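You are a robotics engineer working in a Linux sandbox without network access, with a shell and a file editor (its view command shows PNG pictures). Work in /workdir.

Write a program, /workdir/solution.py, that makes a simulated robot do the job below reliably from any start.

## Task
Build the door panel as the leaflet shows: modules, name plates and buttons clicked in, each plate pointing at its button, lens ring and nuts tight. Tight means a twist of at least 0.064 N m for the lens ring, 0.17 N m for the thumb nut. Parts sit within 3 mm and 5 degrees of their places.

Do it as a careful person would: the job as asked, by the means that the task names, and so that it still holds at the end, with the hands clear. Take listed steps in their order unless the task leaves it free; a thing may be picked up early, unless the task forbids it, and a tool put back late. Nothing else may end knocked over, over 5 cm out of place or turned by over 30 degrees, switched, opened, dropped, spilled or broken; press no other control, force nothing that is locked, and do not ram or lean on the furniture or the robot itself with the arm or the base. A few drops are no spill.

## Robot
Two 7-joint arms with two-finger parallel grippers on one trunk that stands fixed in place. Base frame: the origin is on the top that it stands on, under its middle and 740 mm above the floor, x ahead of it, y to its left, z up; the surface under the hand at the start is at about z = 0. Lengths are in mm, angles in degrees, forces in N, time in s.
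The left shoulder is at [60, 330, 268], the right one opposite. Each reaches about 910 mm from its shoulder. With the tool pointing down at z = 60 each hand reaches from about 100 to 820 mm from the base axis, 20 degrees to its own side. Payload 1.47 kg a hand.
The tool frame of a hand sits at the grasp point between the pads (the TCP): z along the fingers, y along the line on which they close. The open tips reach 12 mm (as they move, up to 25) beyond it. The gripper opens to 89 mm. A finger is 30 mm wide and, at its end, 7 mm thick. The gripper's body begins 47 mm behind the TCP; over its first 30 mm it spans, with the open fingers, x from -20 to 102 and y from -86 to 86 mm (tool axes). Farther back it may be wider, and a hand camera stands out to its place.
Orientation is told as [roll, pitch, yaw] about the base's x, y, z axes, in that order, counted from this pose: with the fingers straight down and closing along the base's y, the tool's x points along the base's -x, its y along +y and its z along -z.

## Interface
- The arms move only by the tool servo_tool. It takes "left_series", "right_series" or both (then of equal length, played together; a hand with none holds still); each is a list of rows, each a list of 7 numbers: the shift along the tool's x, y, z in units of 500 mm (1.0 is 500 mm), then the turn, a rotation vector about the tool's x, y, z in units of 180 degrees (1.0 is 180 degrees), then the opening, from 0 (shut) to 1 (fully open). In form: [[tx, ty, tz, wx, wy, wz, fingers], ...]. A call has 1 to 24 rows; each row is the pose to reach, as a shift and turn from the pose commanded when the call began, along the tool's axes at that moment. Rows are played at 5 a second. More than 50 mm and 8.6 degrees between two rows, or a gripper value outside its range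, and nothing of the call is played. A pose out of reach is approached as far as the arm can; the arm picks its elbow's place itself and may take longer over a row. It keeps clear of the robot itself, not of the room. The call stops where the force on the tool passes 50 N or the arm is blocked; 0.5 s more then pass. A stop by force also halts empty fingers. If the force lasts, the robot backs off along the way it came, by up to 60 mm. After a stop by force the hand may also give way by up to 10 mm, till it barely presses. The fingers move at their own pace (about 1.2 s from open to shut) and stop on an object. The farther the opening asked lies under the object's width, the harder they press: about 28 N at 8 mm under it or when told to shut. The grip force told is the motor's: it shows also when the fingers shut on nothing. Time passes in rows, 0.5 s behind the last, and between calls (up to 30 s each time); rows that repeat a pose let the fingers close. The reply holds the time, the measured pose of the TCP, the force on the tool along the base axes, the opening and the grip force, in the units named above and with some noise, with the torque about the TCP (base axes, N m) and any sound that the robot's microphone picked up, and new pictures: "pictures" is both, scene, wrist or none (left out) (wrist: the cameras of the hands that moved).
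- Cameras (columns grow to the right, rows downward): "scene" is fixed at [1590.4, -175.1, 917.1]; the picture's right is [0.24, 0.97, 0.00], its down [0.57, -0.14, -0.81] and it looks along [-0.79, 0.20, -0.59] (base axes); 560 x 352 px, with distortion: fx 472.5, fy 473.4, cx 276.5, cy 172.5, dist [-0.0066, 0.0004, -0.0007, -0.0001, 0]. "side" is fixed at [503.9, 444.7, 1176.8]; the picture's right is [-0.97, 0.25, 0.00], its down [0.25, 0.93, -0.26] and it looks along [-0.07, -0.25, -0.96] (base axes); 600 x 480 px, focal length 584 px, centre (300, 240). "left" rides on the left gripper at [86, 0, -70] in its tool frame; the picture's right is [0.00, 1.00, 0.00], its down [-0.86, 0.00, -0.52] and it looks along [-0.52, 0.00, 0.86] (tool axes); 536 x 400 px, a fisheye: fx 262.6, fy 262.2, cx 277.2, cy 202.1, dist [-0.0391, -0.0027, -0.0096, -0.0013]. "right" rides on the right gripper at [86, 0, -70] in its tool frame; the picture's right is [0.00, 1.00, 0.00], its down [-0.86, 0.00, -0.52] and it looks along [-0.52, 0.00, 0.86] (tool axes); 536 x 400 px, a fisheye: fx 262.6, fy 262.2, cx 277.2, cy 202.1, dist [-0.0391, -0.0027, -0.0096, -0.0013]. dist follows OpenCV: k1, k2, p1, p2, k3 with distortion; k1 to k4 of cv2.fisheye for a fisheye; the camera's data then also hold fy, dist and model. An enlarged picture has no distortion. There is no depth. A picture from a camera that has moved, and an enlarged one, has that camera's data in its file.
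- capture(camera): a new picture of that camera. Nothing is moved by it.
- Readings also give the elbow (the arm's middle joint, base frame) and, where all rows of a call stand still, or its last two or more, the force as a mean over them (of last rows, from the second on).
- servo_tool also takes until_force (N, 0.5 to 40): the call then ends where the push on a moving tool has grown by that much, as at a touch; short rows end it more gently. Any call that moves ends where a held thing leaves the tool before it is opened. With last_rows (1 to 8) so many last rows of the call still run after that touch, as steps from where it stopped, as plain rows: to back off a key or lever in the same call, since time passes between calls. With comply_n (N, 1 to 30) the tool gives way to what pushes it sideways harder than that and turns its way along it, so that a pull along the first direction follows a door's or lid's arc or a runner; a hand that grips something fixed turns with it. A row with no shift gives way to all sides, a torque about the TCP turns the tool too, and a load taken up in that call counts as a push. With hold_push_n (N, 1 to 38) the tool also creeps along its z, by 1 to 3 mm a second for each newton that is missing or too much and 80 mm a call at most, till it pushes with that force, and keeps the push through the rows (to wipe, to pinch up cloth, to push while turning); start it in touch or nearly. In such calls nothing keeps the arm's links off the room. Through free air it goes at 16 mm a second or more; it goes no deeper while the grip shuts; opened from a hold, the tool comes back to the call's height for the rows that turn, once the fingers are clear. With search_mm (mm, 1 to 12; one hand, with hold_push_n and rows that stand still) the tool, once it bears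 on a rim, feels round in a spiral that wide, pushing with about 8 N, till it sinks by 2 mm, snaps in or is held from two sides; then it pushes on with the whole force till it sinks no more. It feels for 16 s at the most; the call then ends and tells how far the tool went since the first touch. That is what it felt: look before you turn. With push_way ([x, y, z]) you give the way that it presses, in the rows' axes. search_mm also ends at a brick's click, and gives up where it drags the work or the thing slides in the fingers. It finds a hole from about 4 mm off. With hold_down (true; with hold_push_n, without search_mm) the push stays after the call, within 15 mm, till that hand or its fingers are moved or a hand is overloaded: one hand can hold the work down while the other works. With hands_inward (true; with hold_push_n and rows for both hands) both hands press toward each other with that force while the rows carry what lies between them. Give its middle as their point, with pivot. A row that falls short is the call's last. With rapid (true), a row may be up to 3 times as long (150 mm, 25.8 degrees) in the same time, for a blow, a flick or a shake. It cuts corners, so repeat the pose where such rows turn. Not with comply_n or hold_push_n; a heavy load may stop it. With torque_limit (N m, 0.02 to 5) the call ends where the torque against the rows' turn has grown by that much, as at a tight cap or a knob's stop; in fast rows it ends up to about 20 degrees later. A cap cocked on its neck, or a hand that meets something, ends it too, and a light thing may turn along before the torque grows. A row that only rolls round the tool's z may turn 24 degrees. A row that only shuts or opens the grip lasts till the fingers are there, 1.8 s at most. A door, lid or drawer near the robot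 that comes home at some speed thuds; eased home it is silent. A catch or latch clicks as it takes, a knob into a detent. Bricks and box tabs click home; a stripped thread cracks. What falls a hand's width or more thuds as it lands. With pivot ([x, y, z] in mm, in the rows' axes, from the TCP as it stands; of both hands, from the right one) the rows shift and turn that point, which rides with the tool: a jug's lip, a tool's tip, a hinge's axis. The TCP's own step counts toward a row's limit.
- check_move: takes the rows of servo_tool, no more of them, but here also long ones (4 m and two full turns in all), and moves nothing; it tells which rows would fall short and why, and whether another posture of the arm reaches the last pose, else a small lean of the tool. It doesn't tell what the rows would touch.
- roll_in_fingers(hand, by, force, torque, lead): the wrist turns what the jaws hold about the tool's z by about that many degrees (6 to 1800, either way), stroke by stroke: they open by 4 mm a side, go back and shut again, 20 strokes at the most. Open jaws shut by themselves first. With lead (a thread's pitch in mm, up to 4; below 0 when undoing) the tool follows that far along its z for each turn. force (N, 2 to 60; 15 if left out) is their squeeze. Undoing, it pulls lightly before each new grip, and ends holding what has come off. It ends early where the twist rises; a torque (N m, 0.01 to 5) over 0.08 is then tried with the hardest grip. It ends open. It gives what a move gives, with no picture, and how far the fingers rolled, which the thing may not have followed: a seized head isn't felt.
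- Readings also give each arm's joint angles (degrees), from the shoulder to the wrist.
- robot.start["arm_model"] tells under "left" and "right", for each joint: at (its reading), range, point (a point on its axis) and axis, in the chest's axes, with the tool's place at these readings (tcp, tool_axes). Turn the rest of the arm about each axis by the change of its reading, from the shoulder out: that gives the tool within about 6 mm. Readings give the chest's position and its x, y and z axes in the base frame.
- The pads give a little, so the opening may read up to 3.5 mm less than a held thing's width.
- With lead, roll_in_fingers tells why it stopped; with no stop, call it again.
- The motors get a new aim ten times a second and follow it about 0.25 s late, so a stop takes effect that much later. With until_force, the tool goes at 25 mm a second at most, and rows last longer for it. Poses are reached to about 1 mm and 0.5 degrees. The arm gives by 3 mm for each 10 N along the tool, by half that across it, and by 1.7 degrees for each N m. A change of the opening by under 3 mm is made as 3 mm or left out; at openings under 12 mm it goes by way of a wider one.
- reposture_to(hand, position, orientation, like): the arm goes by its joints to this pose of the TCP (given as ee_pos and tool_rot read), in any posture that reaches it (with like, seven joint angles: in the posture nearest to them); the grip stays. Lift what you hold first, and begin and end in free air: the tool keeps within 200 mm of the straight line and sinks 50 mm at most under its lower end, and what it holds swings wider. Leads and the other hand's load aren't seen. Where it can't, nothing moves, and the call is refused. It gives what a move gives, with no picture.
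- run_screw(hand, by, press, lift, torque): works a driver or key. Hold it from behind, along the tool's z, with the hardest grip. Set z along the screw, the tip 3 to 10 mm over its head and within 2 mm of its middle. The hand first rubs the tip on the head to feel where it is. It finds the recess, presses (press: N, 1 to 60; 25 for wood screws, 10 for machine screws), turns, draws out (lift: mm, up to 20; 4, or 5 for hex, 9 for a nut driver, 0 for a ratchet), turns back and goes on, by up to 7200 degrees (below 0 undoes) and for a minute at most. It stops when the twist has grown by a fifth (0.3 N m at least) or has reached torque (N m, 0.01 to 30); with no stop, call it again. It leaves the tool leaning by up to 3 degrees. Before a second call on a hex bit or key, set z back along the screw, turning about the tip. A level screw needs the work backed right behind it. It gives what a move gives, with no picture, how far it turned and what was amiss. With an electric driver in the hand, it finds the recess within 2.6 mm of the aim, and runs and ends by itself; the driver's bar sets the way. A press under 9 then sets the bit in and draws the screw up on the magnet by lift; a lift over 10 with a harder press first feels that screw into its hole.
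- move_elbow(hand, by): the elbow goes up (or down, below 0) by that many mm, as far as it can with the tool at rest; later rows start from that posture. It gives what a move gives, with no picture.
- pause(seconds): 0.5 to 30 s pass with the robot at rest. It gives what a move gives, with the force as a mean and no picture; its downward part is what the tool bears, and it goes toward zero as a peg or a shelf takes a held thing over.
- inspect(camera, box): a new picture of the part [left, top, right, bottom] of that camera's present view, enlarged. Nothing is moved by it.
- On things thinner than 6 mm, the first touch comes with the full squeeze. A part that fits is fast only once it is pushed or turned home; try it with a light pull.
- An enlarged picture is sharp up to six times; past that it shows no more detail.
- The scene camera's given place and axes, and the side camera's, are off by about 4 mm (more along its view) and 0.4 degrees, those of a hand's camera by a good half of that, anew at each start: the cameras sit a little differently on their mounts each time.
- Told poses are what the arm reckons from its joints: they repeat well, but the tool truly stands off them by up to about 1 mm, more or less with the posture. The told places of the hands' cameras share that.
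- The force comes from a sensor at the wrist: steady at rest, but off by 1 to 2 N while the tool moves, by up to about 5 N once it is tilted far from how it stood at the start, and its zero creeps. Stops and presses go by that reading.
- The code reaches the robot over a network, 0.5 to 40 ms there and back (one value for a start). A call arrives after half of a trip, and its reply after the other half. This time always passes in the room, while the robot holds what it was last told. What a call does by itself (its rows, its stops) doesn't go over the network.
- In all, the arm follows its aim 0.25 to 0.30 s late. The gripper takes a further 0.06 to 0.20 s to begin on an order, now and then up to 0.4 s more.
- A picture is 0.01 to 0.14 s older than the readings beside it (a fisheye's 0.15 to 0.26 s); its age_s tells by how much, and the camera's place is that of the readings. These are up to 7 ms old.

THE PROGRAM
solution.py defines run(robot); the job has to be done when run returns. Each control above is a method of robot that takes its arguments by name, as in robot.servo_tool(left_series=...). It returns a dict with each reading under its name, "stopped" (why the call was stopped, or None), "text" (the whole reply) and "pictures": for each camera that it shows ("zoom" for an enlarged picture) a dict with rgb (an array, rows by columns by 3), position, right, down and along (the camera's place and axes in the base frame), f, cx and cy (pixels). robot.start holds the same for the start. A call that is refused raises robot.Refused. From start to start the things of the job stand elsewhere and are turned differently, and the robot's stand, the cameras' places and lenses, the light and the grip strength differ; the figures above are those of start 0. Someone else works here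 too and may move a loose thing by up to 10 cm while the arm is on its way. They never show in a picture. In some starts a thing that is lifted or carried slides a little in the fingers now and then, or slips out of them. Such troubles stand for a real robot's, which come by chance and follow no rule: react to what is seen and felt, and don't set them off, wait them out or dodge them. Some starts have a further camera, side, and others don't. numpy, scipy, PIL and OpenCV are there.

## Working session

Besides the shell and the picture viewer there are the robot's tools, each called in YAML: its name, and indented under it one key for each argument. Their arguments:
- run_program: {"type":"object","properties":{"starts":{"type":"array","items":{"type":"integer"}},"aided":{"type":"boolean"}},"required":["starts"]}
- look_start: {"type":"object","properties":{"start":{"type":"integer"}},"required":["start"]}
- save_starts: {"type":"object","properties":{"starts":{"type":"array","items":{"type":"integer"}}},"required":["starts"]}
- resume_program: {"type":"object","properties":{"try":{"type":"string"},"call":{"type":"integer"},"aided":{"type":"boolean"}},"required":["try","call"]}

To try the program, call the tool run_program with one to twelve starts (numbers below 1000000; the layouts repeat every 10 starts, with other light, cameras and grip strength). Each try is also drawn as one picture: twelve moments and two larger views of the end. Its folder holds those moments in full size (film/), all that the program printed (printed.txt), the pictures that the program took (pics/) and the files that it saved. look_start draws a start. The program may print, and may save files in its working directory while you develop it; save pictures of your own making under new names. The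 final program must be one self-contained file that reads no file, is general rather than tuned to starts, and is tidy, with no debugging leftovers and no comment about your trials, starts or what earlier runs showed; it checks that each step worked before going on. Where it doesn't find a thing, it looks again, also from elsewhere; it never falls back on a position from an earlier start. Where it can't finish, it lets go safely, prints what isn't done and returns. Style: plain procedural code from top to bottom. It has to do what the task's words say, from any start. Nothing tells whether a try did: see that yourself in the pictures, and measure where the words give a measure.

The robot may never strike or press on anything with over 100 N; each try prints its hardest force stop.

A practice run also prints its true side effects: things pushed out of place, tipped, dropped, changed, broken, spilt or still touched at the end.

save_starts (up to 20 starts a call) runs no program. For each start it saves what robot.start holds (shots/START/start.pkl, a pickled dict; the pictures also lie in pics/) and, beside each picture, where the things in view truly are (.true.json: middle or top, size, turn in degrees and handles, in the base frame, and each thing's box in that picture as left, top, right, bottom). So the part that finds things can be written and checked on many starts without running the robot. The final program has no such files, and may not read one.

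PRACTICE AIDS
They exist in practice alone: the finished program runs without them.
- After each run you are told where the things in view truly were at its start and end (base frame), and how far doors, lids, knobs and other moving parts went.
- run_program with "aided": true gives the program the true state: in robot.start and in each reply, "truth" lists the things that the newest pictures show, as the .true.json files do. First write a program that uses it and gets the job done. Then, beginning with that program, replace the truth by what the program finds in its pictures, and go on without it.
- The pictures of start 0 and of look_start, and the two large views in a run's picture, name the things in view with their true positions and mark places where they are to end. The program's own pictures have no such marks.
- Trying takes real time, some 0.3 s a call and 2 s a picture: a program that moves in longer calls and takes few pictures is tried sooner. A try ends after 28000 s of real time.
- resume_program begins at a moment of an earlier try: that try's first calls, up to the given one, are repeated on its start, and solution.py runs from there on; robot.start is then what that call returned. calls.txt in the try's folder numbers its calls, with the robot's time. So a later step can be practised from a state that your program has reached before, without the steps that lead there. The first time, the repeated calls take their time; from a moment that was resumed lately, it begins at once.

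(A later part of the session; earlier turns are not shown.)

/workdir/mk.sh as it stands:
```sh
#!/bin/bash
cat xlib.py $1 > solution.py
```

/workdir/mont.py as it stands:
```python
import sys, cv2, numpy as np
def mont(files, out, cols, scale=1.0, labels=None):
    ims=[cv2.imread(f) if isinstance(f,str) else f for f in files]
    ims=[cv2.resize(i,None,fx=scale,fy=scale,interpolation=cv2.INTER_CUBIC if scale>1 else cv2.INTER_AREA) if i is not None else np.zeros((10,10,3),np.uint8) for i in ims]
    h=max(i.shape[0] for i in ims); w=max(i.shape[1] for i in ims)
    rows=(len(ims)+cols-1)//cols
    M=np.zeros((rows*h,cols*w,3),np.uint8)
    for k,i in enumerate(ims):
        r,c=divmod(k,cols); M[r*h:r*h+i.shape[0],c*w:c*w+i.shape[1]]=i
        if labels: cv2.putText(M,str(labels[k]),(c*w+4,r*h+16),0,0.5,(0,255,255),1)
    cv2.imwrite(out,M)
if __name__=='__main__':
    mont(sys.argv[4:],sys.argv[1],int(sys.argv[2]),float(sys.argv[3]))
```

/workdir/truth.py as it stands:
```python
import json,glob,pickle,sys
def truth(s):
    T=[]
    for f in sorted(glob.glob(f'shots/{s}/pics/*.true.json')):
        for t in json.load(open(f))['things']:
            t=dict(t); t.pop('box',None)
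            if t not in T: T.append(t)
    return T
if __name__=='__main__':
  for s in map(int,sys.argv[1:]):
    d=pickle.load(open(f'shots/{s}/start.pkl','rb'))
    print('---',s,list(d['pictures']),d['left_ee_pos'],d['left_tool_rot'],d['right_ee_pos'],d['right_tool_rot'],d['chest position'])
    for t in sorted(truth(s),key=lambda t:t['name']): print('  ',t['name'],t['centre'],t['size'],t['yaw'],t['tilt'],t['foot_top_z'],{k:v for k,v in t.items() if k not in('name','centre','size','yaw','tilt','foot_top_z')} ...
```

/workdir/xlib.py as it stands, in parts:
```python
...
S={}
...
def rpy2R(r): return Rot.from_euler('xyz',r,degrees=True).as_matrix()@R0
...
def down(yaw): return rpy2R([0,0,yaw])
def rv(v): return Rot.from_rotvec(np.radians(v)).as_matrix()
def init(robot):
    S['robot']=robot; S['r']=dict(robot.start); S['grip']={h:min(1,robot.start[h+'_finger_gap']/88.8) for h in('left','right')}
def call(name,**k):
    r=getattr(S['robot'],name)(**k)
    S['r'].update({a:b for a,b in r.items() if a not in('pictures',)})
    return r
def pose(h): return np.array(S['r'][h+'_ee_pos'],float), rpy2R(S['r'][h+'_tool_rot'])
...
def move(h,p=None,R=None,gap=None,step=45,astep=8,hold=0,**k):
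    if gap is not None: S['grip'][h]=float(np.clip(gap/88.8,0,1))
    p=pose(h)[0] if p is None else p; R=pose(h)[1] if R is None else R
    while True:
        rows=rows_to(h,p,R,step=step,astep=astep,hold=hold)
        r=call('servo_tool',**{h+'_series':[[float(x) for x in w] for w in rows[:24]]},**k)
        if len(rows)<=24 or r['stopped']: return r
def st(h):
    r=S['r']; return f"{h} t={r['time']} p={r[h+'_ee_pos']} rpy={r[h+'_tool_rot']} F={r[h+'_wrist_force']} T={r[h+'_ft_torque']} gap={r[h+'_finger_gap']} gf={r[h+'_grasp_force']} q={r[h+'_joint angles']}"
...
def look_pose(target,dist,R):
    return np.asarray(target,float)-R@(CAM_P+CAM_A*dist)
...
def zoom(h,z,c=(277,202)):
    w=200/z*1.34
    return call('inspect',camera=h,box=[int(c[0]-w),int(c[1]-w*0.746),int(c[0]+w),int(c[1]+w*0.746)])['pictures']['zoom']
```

run_program:
  starts: [1]

```text
start 1: the program ran to its end; ended at 6 s after 16 calls; force stops 0; side effects: none; picture: runs/003_start1/film.png
truly, at the start (base frame, mm): side rail middle [494.0, 70.0, 23.0], turned 135.0 degrees; end block middle [410.0, 304.0, 16.0], turned 123.0 degrees; side rail middle [610.0, 71.0, 23.0], turned -26.0 degrees; end block middle [291.0, 303.0, 18.0], turned 135.0 degrees; camera module middle [580.0, -191.0, 26.0], turned 135.0 degrees; speaker module middle [500.0, -300.0, 15.0], turned 2.0 degrees; reader module middle [641.0, -120.0, 23.0], turned -149.0 degrees; lens ring middle [701.0, -214.0, 14.0], turned -59.0 degrees; white name plate middle [65.0, 210.0, 9.0], turned 65.0 degrees; call button middle [290.0, 167.0, 16.0], turned 42.0 degrees; yellow name plate middle [237.0, 131.0, 16.0], turned 135.0 degrees; call button middle [243.0, 257.0, 16.0], turned -54.0 degrees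; green name plate middle [194.0, 173.0, 16.0], turned 135.0 degrees; call button middle [151.0, 269.0, 16.0], turned -112.0 degrees; thumb nut middle [228.0, 313.0, 16.0], turned -117.0 degrees; thumb nut middle [258.0, 415.0, 11.0], turned -141.0 degrees
truly, at the end (base frame, mm): side rail middle [494.0, 70.0, 23.0], turned 135.0 degrees; end block middle [410.0, 304.0, 16.0], turned 123.0 degrees; side rail middle [610.0, 71.0, 23.0], turned -26.0 degrees; end block middle [291.0, 303.0, 18.0], turned 135.0 degrees; camera module middle [580.0, -191.0, 26.0], turned 135.0 degrees; speaker module middle [500.0, -300.0, 15.0], turned 2.0 degrees; reader module middle [641.0, -120.0, 23.0], turned -149.0 degrees; lens ring middle [701.0, -214.0, 14.0], turned -59.0 degrees; white name plate middle [65.0, 210.0, 9.0], turned 65.0 degrees; call button middle [290.0, 167.0, 16.0], turned 42.0 degrees; yellow name plate middle [237.0, 131.0, 16.0], turned 135.0 degrees; call button middle [243.0, 257.0, 16.0], turned -54.0 degrees; green name plate middle [194.0, 173.0, 16.0], turned 135.0 degrees; call button middle [151.0, 269.0, 16.0], turned -112.0 degrees; thumb nut middle [228.0, 313.0, 16.0], turned -117.0 degrees; thumb nut middle [258.0, 415.0, 11.0], turned -141.0 degrees
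[407.09047262 -32.90952738 377.86698249]
every row is in reach
time: 4.0
left_ee_pos: [377.3, 387.5, 351.1]
left_tool_rot: [0.0, 0.0, 0.0]
left_wrist_force: [0.1, 0.0, 0.1]
left_ft_torque: [0.0, 0.02, 0.0]
left_finger_gap: 88.8
left_grasp_force: 0.2
left_joint angles: [-47.6, -34.7, 26.3, 124.0, 14.6, 87.9, 153.9]
left_elbow: [-9.0, 220.2, 536.0]
right_ee_pos: [407.0, -32.8, 477.9]
right_tool_rot: [0.1, -9.8, -135.1]
right_wrist_force: [0.4, -0.2, -0.6]
right_ft_torque: [0.02, 0.07, -0.01]
right_finger_gap: 88.8
right_grasp_force: 0.1
right_joint angles: [40.7, 17.0, 0.6, 50.8, -1.1, 121.9, -4.1]
right_elbow: [163.0, -240.9, 533.0]
right joints allow a turn about the tool's z of: [180.0, -170.0]
chest position: [0.0, 0.1, 267.8]
chest axes: [[1.0, 0.0, 0.0], [0.0, 1.0, 0.0], [0.0, 0.0, 1.0]]
time: 5.2
left_ee_pos: [377.3, 387.4, 351.0]
left_tool_rot: [0.0, 0.1, 0.0]
left_wrist_force: [0.0, 0.1, 0.0]
left_ft_torque: [-0.02, 0.0, 0.0]
left_finger_gap: 88.8
left_grasp_force: 0.0
left_joint angles: [-47.6, -34.7, 26.3, 124.0, 14.6, 87.9, 153.9]
left_elbow: [-9.0, 220.2, 536.0]
right_ee_pos: [406.7, -33.3, 378.2]
right_tool_rot: [-0.2, -10.1, -134.9]
right_wrist_force: [-0.2, 0.3, -0.2]
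right_ft_torque: [-0.04, -0.02, 0.01]
right_finger_gap: 88.8
right_grasp_force: 0.0
right_joint angles: [39.8, 6.1, 1.1, 83.4, -0.6, 100.7, -4.2]
right_elbow: [123.0, -276.1, 554.0]
right joints allow a turn about the tool's z of: [180.0, -170.0]
chest position: [0.0, 0.1, 267.8]
chest axes: [[1.0, 0.0, 0.0], [0.0, 1.0, 0.0], [0.0, 0.0, 1.0]]
1127.0 (536, 536, 3)
1426.2 (536, 536, 3)
1438.4 (536, 536, 3)
1156.6 (536, 536, 3)
1257.5 (536, 536, 3)
1516.2 (536, 536, 3)
1525.3 (536, 536, 3)
1283.1 (536, 536, 3)
1141.0 (536, 536, 3)
1436.4 (536, 536, 3)
1446.7 (536, 536, 3)
1170.0 (536, 536, 3)
```

```bash
cd /workdir && ls runs/003_start1/pics/*.png; python3 mont.py v/a.png 4 0.9 $(ls runs/003_start1/pics/*zoom*.png | tail -12)
```

```text
runs/003_start1/pics/000_left.png
runs/003_start1/pics/000_right.png
runs/003_start1/pics/000_scene.png
runs/003_start1/pics/000_side.png
runs/003_start1/pics/003_right.png
runs/003_start1/pics/003_scene.png
runs/003_start1/pics/004_zoom.png
runs/003_start1/pics/005_zoom.png
runs/003_start1/pics/006_zoom.png
runs/003_start1/pics/007_zoom.png
runs/003_start1/pics/008_zoom.png
runs/003_start1/pics/009_zoom.png
runs/003_start1/pics/010_zoom.png
runs/003_start1/pics/011_zoom.png
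runs/003_start1/pics/012_zoom.png
runs/003_start1/pics/013_zoom.png
runs/003_start1/pics/014_zoom.png
runs/003_start1/pics/015_zoom.png
runs/003_start1/pics/016_zoom.png
```

View /workdir/v/a.png

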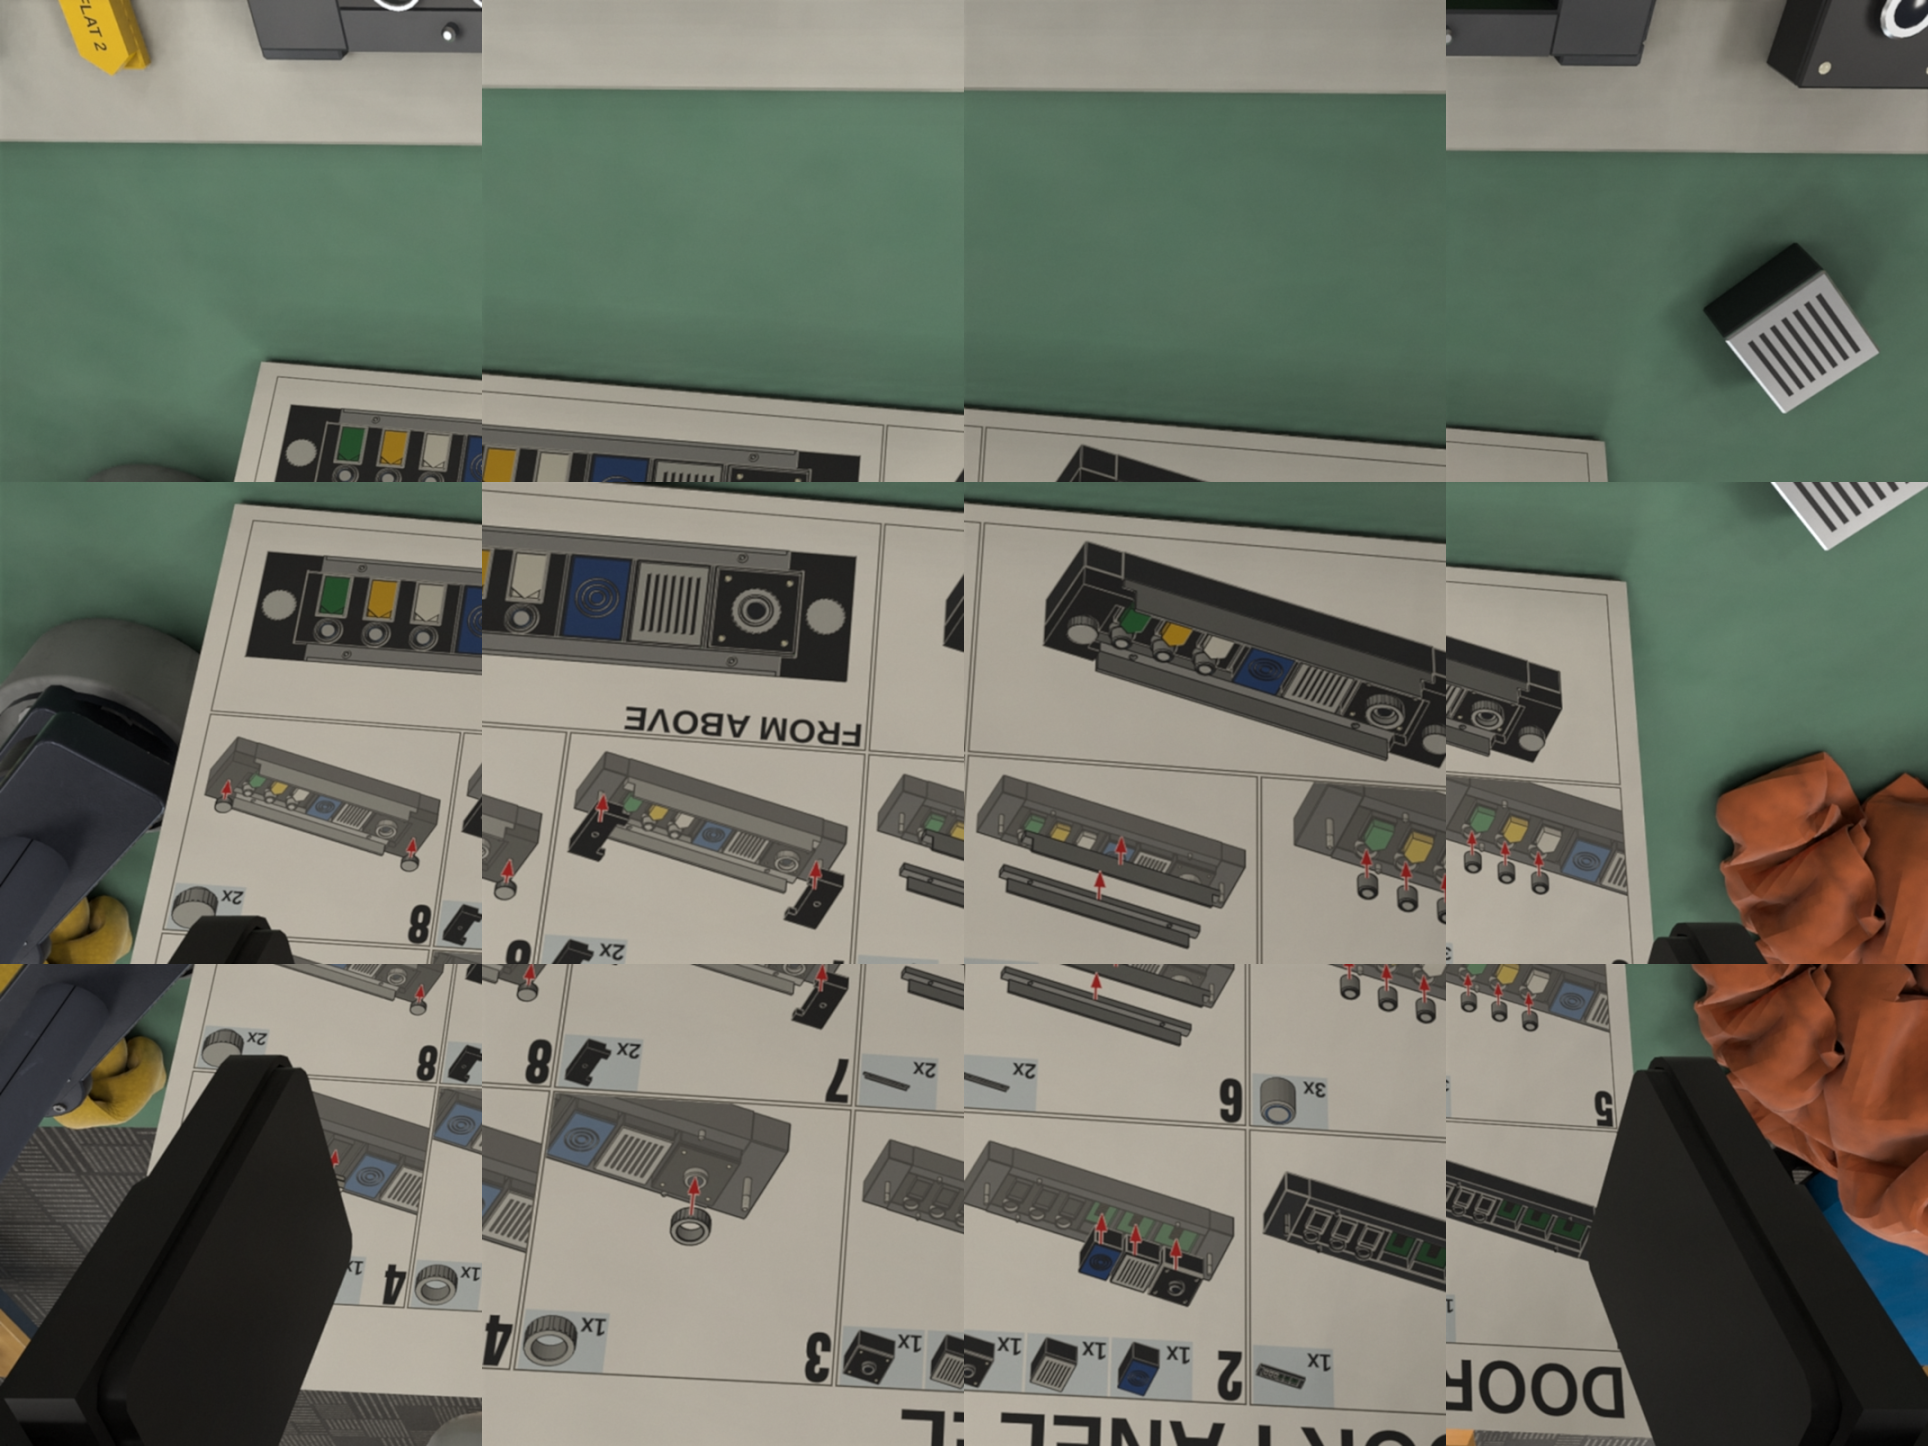

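```bash
cd /workdir && cat >> xlib.py <<'E'
def project(cam,P):
    d=np.atleast_2d(np.asarray(P,float))-cam['position']
    x,y,z=d@np.asarray(cam['right']),d@np.asarray(cam['down']),d@np.asarray(cam['along'])
    fy=cam.get('fy',cam['f']); m=cam.get('model')
    if m=='fisheye':
        r=np.hypot(x,y)+1e-9; t=np.arctan2(r,z); k=cam['dist']
        s=t*(1+k[0]*t**2+k[1]*t**4+k[2]*t**6+k[3]*t**8)/r; u,v=x*s,y*s
    else:
        u,v=x/z,y/z
        if m=='radial':
            k=cam['dist']; r2=u*u+v*v; s=1+k[0]*r2+k[1]*r2**2+k[4]*r2**3
            u,v=u*s+2*k[2]*u*v+k[3]*(r2+2*u*u),v*s+k[2]*(r2+2*v*v)+2*k[3]*u*v
    return np.stack([cam['cx']+cam['f']*u,cam['cy']+fy*v],-1)
def wristcam(h):
    p,R=pose(h); c=dict(S['robot'].start['pictures'][h]); p0=np.array(S['robot'].start[h+'_ee_pos']); Ra=rpy2R(S['robot'].start[h+'_tool_rot'])
    M=R@Ra.T
    c['position']=p+M@(c['position']-p0)
    for k in('right','down','along'): c[k]=M@c[k]
    return c
def zoom_at(h,P,rad):
    c=wristcam(h); P=np.asarray(P,float)
    uv=project(c,P)[0]; w=max(38,c['f']*rad/np.linalg.norm(P-c['position']))
    b=[max(0,int(uv[0]-w)),max(0,int(uv[1]-w)),min(535,int(uv[0]+w)),min(399,int(uv[1]+w))]
    return call('inspect',camera=h,box=b)['pictures']['zoom']
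E
cat > e2.py <<'E'
def run(robot):
    init(robot)
    h='right'
    R=down(-135)@rv([0,-5,0])
    for t in ([330,-190,120],[260,-120,120]):
        p=look_pose(t,300,R)
        r=move(h,p,R); print(st(h))
        for c in ((277,140),(230,200),(320,200),(277,260)): zoom(h,5,c)
    R=down(-45)
    move(h,[560,-100,330],down(-90))
    for t,rad in (([580,-191,30],50),([641,-120,25],50),([701,-214,14],30),([500,-300,15],50),([530,-90,40],50),([480,-40,40],50),([400,40,40],50),([340,100,40],50),([570,-10,23],50),([420,150,23],50)):
        p=look_pose(t,230,R)
        move(h,p,R); print(st(h)); zoom_at(h,t,rad)
    move(h,[500,-100,330],down(-45))
    h='left'; R=down(-45)
    for t,rad in (([410,304,16],60),([291,303,18],60),([258,415,11],30),([228,313,16],30),([243,257,16],30),([237,131,16],30),([194,173,16],30)):
        p=look_pose(t,230,down(0))
        move(h,p,down(0)); print(st(h)); zoom_at(h,t,rad)
E
./mk.sh e2.py
```

```text
(no output)
```

run_program:
  starts: [1]

```text
start 1: the program ran to its end; ended at 33 s after 46 calls; force stops 0; side effects: none; picture: runs/004_start1/film.png
truly, at the start (base frame, mm): side rail middle [494.0, 70.0, 23.0], turned 135.0 degrees; end block middle [410.0, 304.0, 16.0], turned 123.0 degrees; side rail middle [610.0, 71.0, 23.0], turned -26.0 degrees; end block middle [291.0, 303.0, 18.0], turned 135.0 degrees; camera module middle [580.0, -191.0, 26.0], turned 135.0 degrees; speaker module middle [500.0, -300.0, 15.0], turned 2.0 degrees; reader module middle [641.0, -120.0, 23.0], turned -149.0 degrees; lens ring middle [701.0, -214.0, 14.0], turned -59.0 degrees; white name plate middle [65.0, 210.0, 9.0], turned 65.0 degrees; call button middle [290.0, 167.0, 16.0], turned 42.0 degrees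; yellow name plate middle [237.0, 131.0, 16.0], turned 135.0 degrees; call button middle [243.0, 257.0, 16.0], turned -54.0 degrees; green name plate middle [194.0, 173.0, 16.0], turned 135.0 degrees; call button middle [151.0, 269.0, 16.0], turned -112.0 degrees; thumb nut middle [228.0, 313.0, 16.0], turned -117.0 degrees; thumb nut middle [258.0, 415.0, 11.0], turned -141.0 degrees
truly, at the end (base frame, mm): side rail middle [494.0, 70.0, 23.0], turned 135.0 degrees; end block middle [410.0, 304.0, 16.0], turned 123.0 degrees; side rail middle [610.0, 71.0, 23.0], turned -26.0 degrees; end block middle [291.0, 303.0, 18.0], turned 135.0 degrees; camera module middle [580.0, -191.0, 26.0], turned 135.0 degrees; speaker module middle [500.0, -300.0, 15.0], turned 2.0 degrees; reader module middle [641.0, -120.0, 23.0], turned -149.0 degrees; lens ring middle [701.0, -214.0, 14.0], turned -59.0 degrees; white name plate middle [65.0, 210.0, 9.0], turned 65.0 degrees; call button middle [290.0, 167.0, 16.0], turned 42.0 degrees; yellow name plate middle [237.0, 131.0, 16.0], turned 135.0 degrees; call button middle [243.0, 257.0, 16.0], turned -54.0 degrees; green name plate middle [194.0, 173.0, 16.0], turned 135.0 degrees; call button middle [151.0, 269.0, 16.0], turned -112.0 degrees; thumb nut middle [228.0, 313.0, 16.0], turned -117.0 degrees; thumb nut middle [258.0, 415.0, 11.0], turned -141.0 degrees
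88.8 gf=0.0 q=[18.9, 30.2, 4.7, 88.5, -2.6, 61.8, -110.6]
right t=13.2 p=[678.1, -191.3, 141.2] rpy=[0.2, -0.1, -45.0] F=[-0.1, 0.4, -0.3] T=[-0.06, -0.02, 0.0] gap=88.8 gf=0.1 q=[10.3, 36.4, 3.2, 80.4, -2.2, 63.0, -121.2]
right t=14.8 p=[477.3, -277.9, 142.0] rpy=[0.4, -0.2, -44.9] F=[0.3, -0.1, 0.0] T=[0.01, 0.06, 0.0] gap=88.8 gf=0.0 q=[4.2, -2.7, 2.8, 135.4, 0.3, 46.9, -128.2]
right t=16.4 p=[506.9, -66.5, 166.7] rpy=[-0.4, 0.2, -45.1] F=[0.3, 0.8, -0.6] T=[-0.12, 0.06, 0.0] gap=88.8 gf=0.1 q=[17.4, 13.5, 14.0, 110.9, -3.7, 56.5, -101.8]
right t=17.4 p=[457.1, -17.9, 166.9] rpy=[0.0, -0.2, -45.0] F=[0.0, 0.2, -0.2] T=[-0.05, -0.01, -0.01] gap=88.8 gf=0.0 q=[22.0, 10.7, 17.1, 114.7, -4.0, 55.0, -93.8]
right t=18.6 p=[376.9, 63.2, 168.0] rpy=[-0.1, 0.2, -45.1] F=[-0.2, 0.1, 0.0] T=[-0.02, -0.03, -0.01] gap=88.8 gf=0.1 q=[29.8, 11.1, 22.5, 114.4, -4.9, 55.5, -80.3]
right t=19.6 p=[317.2, 122.9, 167.1] rpy=[0.1, -0.1, -44.6] F=[0.5, 0.1, -0.1] T=[-0.01, 0.08, -0.01] gap=88.8 gf=0.0 q=[36.5, 14.4, 25.8, 110.9, -7.6, 56.2, -69.5]
right t=21.5 p=[547.0, 12.4, 150.1] rpy=[0.0, 0.2, -45.2] F=[0.0, 0.3, 0.4] T=[-0.03, 0.0, -0.01] gap=88.8 gf=0.0 q=[23.2, 28.9, 14.7, 91.9, -7.8, 60.3, -94.9]
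right t=23.1 p=[396.9, 172.5, 149.9] rpy=[0.0, -0.1, -45.0] F=[0.2, -0.3, 0.1] T=[0.05, 0.02, 0.0] gap=88.8 gf=0.1 q=[40.8, 31.4, 19.5, 88.9, -11.5, 61.7, -71.8]
left t=26.9 p=[376.9, 303.5, 143.1] rpy=[0.1, 0.2, 0.0] F=[0.1, 0.1, 0.1] T=[-0.01, 0.03, 0.02] gap=88.8 gf=0.1 q=[-40.8, -31.7, 45.4, 153.0, 27.5, 54.0, 162.9]
left t=28.1 p=[259.2, 303.8, 144.5] rpy=[-0.2, -0.4, 0.0] F=[0.2, 0.4, -0.3] T=[-0.01, 0.05, -0.01] gap=88.8 gf=0.0 q=[-23.8, -65.2, 32.5, 171.5, 31.2, 72.1, 160.9]
left t=29.4 p=[225.6, 414.9, 139.2] rpy=[-0.3, 0.1, -0.1] F=[-0.1, 0.0, 0.0] T=[0.0, -0.01, 0.0] gap=88.8 gf=0.0 q=[-41.0, -63.4, 15.4, 175.1, 15.0, 68.4, 140.3]
left t=30.4 p=[215.8, 380.7, 139.9] rpy=[0.3, 0.1, 0.0] F=[0.2, 0.2, -0.1] T=[-0.02, 0.03, -0.01] gap=88.8 gf=0.1 q=[-34.5, -74.5, 19.0, 177.7, 18.5, 76.6, 146.4]
left t=31.2 p=[215.3, 380.6, 139.9] rpy=[0.3, 0.1, 0.0] F=[0.2, 0.2, -0.1] T=[-0.02, 0.03, 0.0] gap=88.8 gf=0.1 q=[-34.5, -74.6, 18.9, 177.8, 18.4, 76.7, 146.3]
left t=32.0 p=[215.4, 380.6, 139.9] rpy=[0.3, 0.1, 0.0] F=[0.1, 0.1, -0.1] T=[-0.01, 0.03, 0.0] gap=88.8 gf=0.0 q=[-34.5, -74.6, 18.9, 177.8, 18.4, 76.7, 146.3]
left t=32.8 p=[215.4, 380.6, 139.9] rpy=[0.3, 0.1, 0.0] F=[0.2, 0.2, -0.1] T=[-0.02, 0.04, 0.0] gap=88.8 gf=0.1 q=[-34.5, -74.6, 18.9, 177.8, 18.4, 76.7, 146.3]
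```

```bash
cd /workdir && f=($(ls runs/004_start1/pics/*zoom*.png)); python3 - "${f[@]}" <<'E'
import sys,cv2
from mont import mont
f=sys.argv[1:]
mont([cv2.rotate(cv2.imread(x),cv2.ROTATE_180) for x in f[:8]],'v/a.png',4,0.9)
mont(f[8:],'v/b.png',5,0.72)
E
```

```text
(no output)
```

View /workdir/v/a.png

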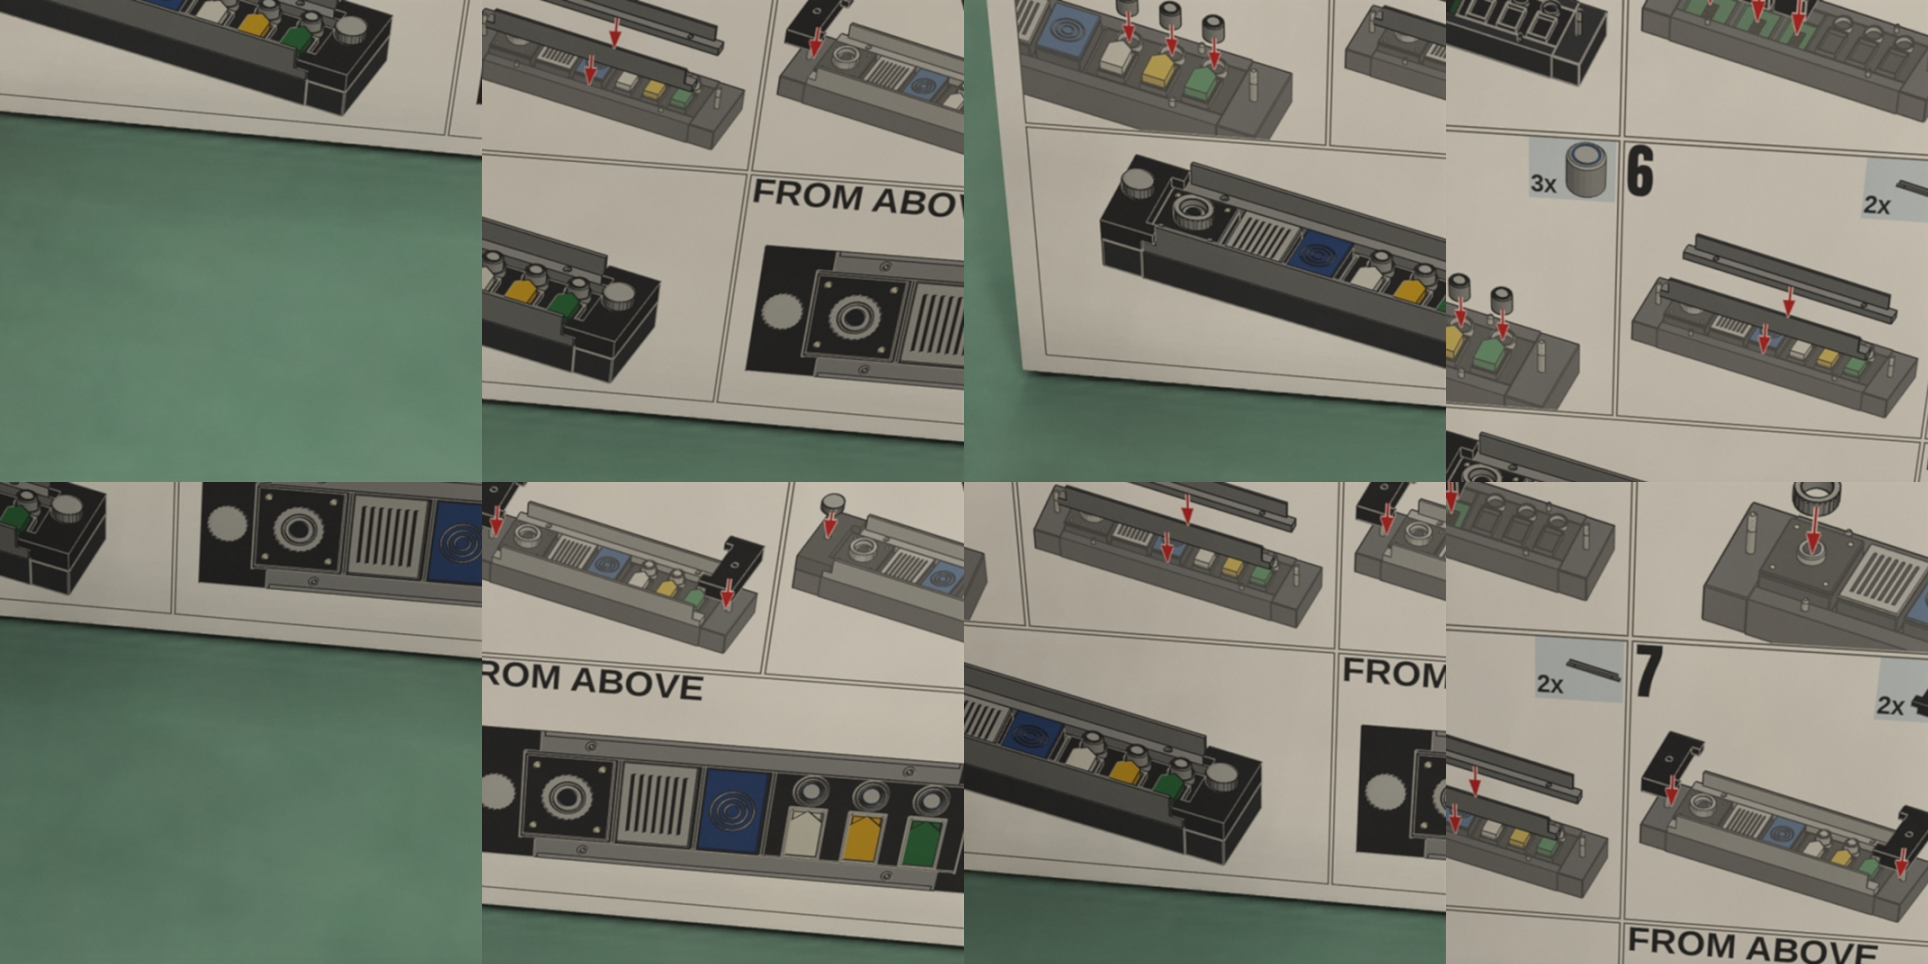

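View /workdir/v/b.png

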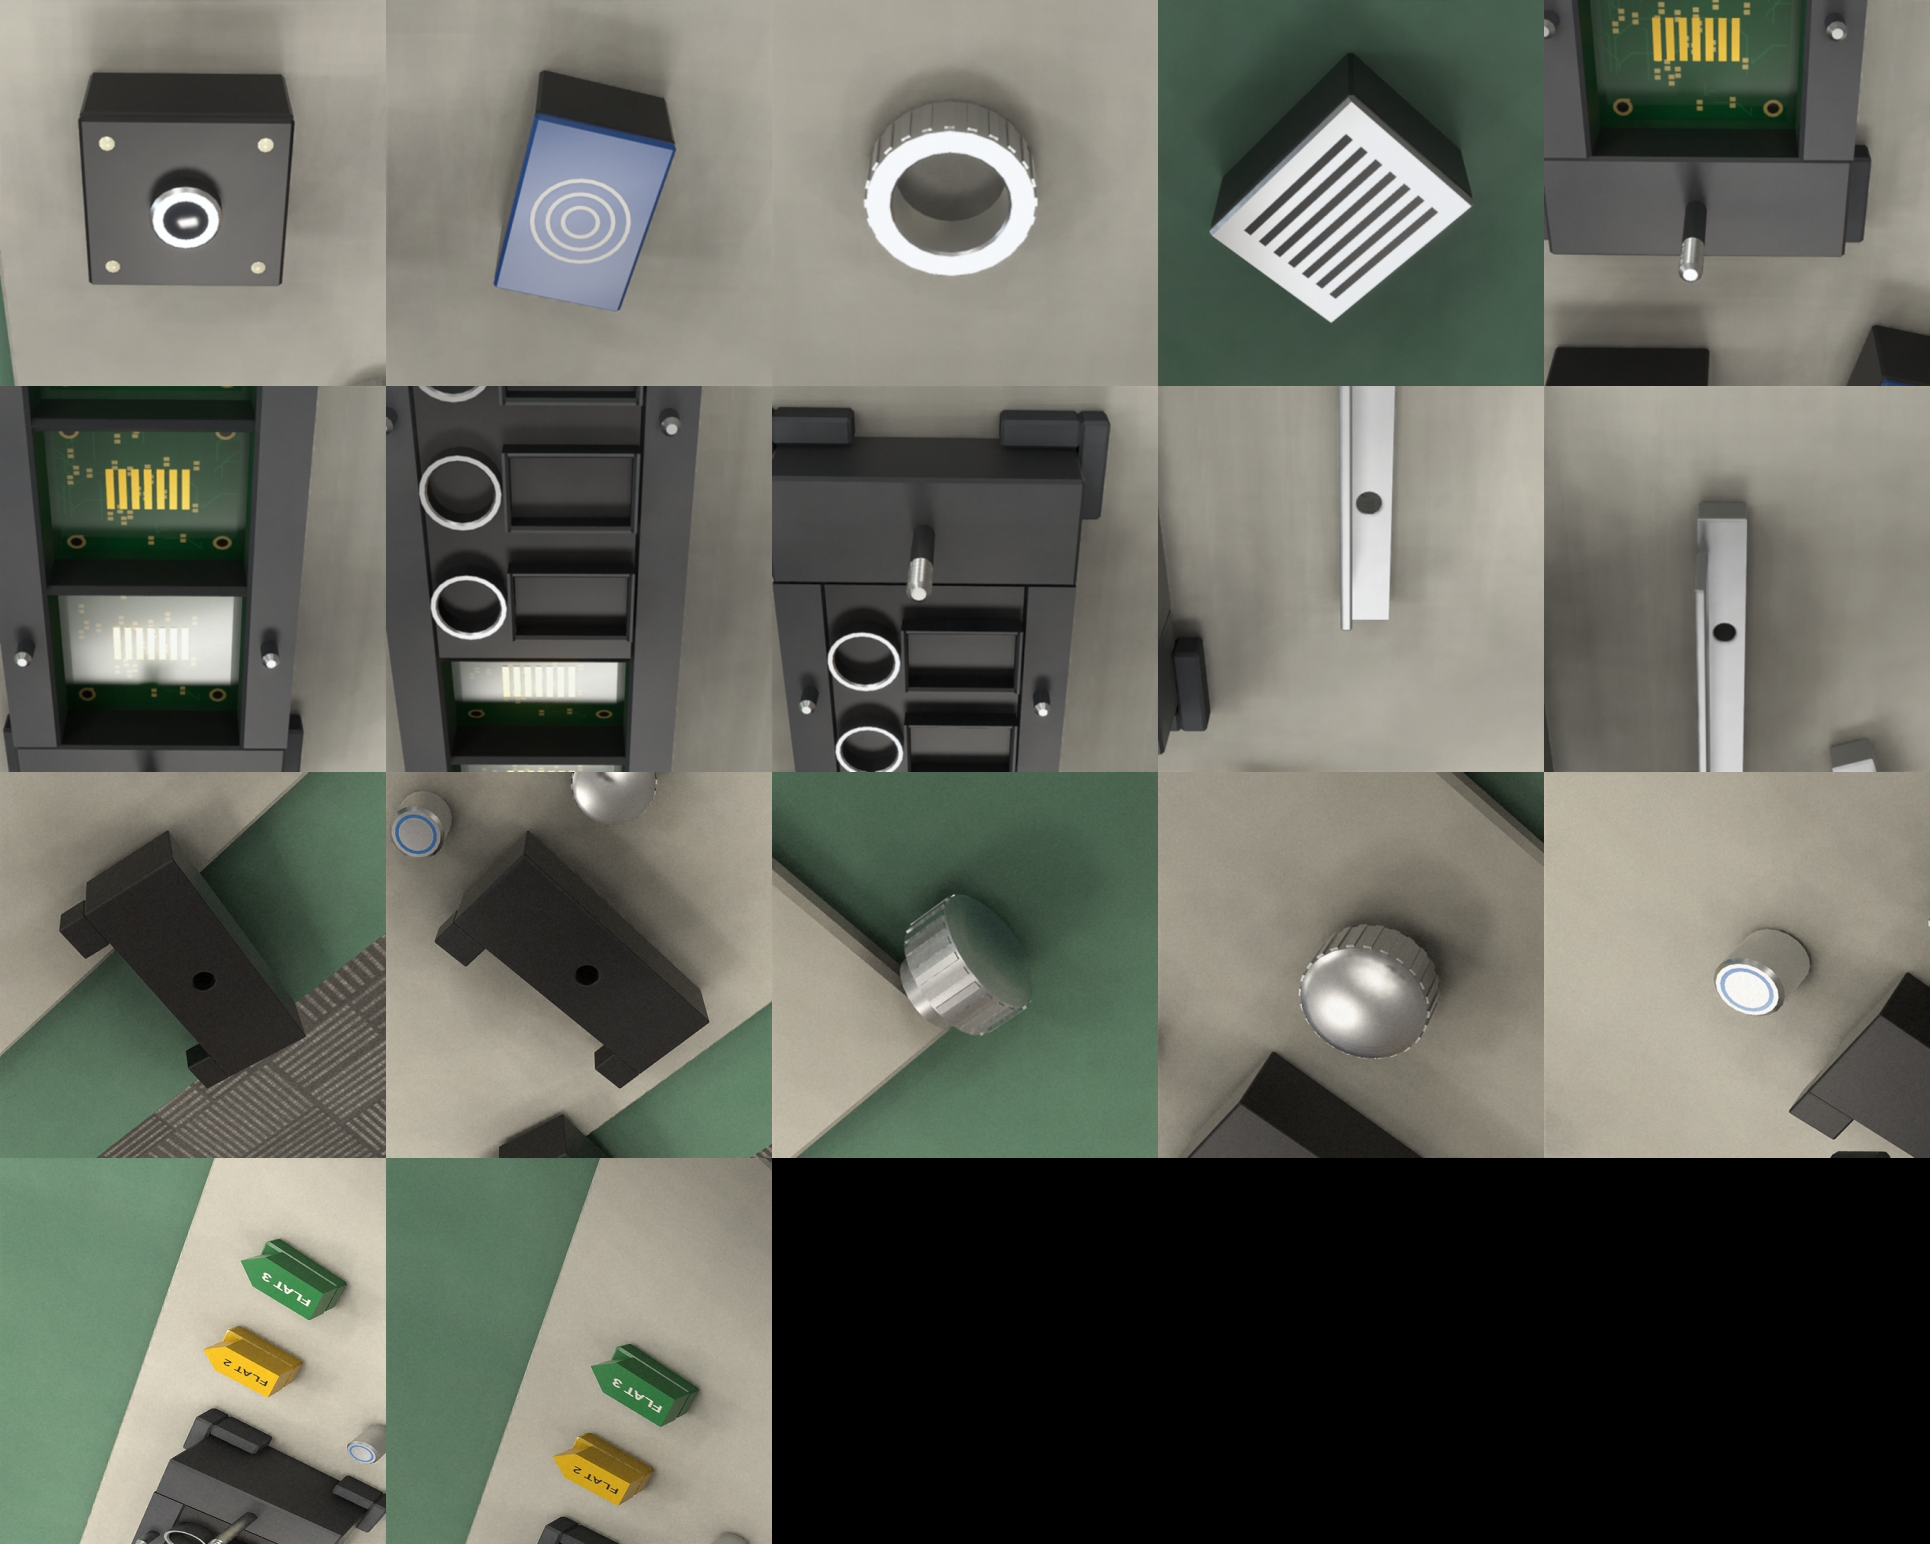

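```bash
cd /workdir && python3 - <<'E'
from truth import truth
import numpy as np
L=[]
for s in range(10):
    T=truth(s)
    for t in truth(s+10):
        if not any(t['name']==u['name'] and np.linalg.norm(np.array(t['centre'])-u['centre'])<3 for u in T): T.append(t); print('extra',s,t)
    print('--',s,len(T),'; '.join(f"{t['name']} {t['centre']} yaw{t['yaw']:.0f} tilt{t['tilt']} {t['foot_top_z']}" for t in T if t['tilt']>0))
    L.append(T)
import json; json.dump(L,open('layouts.json','w'))
import cv2
ims=[]
for s,T in enumerate(L):
    im=np.full((560,480,3),255,np.uint8)
    f=lambda p:(int((p[0]+50)/2),int((560-p[1])/2))
    for y in(330,-330): cv2.circle(im,f((60,y)),32,(0,0,0),1)
    for x in range(0,900,100): cv2.line(im,f((x,-560)),f((x,560)),(230,230,230))
    for y in range(-500,600,100): cv2.line(im,f((-50,y)),f((900,y)),(230,230,230))
    for t in T+[dict(name='chassis',centre=[431,7,0],size=[300,84],yaw=135,tilt=0)]:
        a=np.radians(t['yaw']);R=np.array([[np.cos(a),-np.sin(a)],[np.sin(a),np.cos(a)]])
        P=[f(np.array(t['centre'][:2])+R@(np.array(k)*t['size'][:2]/2)) for k in((1,1),(1,-1),(-1,-1),(-1,1))]
        cv2.polylines(im,[np.array(P)],True,(0,0,255) if t['tilt']>20 else (0,150,255) if t['tilt'] else (0,0,0))
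        cv2.putText(im,t['name'][:3],P[0],0,0.35,(255,0,0))
    ims.append(im)
from mont import mont
mont(ims,'v/a.png',4,1,list(range(10)))
E
```

```text
-- 0 16 side rail [603.0, 110.0, 20.0] yaw147 tilt9 [0.0, 40.0]; camera module [550.0, -264.0, 24.0] yaw-177 tilt10 [0.0, 48.0]; speaker module [724.0, -294.0, 19.0] yaw144 tilt11 [0.0, 39.0]
-- 1 16 end block [410.0, 304.0, 16.0] yaw123 tilt7 [0.0, 31.0]; white name plate [65.0, 210.0, 9.0] yaw65 tilt90 [0.0, 18.0]; thumb nut [258.0, 415.0, 11.0] yaw-141 tilt84 [-5.0, 27.0]
-- 2 16 speaker module [608.0, -330.0, 20.0] yaw145 tilt10 [0.0, 40.0]; white name plate [105.0, 186.0, 13.0] yaw90 tilt21 [0.0, 26.0]; thumb nut [391.0, 310.0, 9.0] yaw-63 tilt10 [-1.0, 20.0]
-- 3 16 end block [412.0, 227.0, 16.0] yaw124 tilt8 [0.0, 32.0]; speaker module [592.0, -369.0, 21.0] yaw-137 tilt19 [0.0, 43.0]; white name plate [52.0, 157.0, 9.0] yaw146 tilt90 [0.0, 18.0]; thumb nut [199.0, 354.0, 9.0] yaw-68 tilt11 [-2.0, 20.0]
-- 4 16 side rail [611.0, 17.0, 21.0] yaw127 tilt16 [0.0, 42.0]
-- 5 16 end block [441.0, 266.0, 16.0] yaw133 tilt8 [0.0, 32.0]
-- 6 16 end block [500.0, 155.0, 13.0] yaw-146 tilt16 [-3.0, 28.0]
-- 7 16 end block [444.0, 246.0, 18.0] yaw-61 tilt10 [0.0, 36.0]
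-- 8 16 side rail [804.0, -55.0, 7.0] yaw-45 tilt90 [0.0, 14.0]
-- 9 16 side rail [634.0, 16.0, 20.0] yaw-60 tilt7 [0.0, 40.0]; end block [375.0, 252.0, 17.0] yaw167 tilt10 [-1.0, 34.0]; white name plate [101.0, 193.0, 12.0] yaw77 tilt16 [0.0, 24.0]
```

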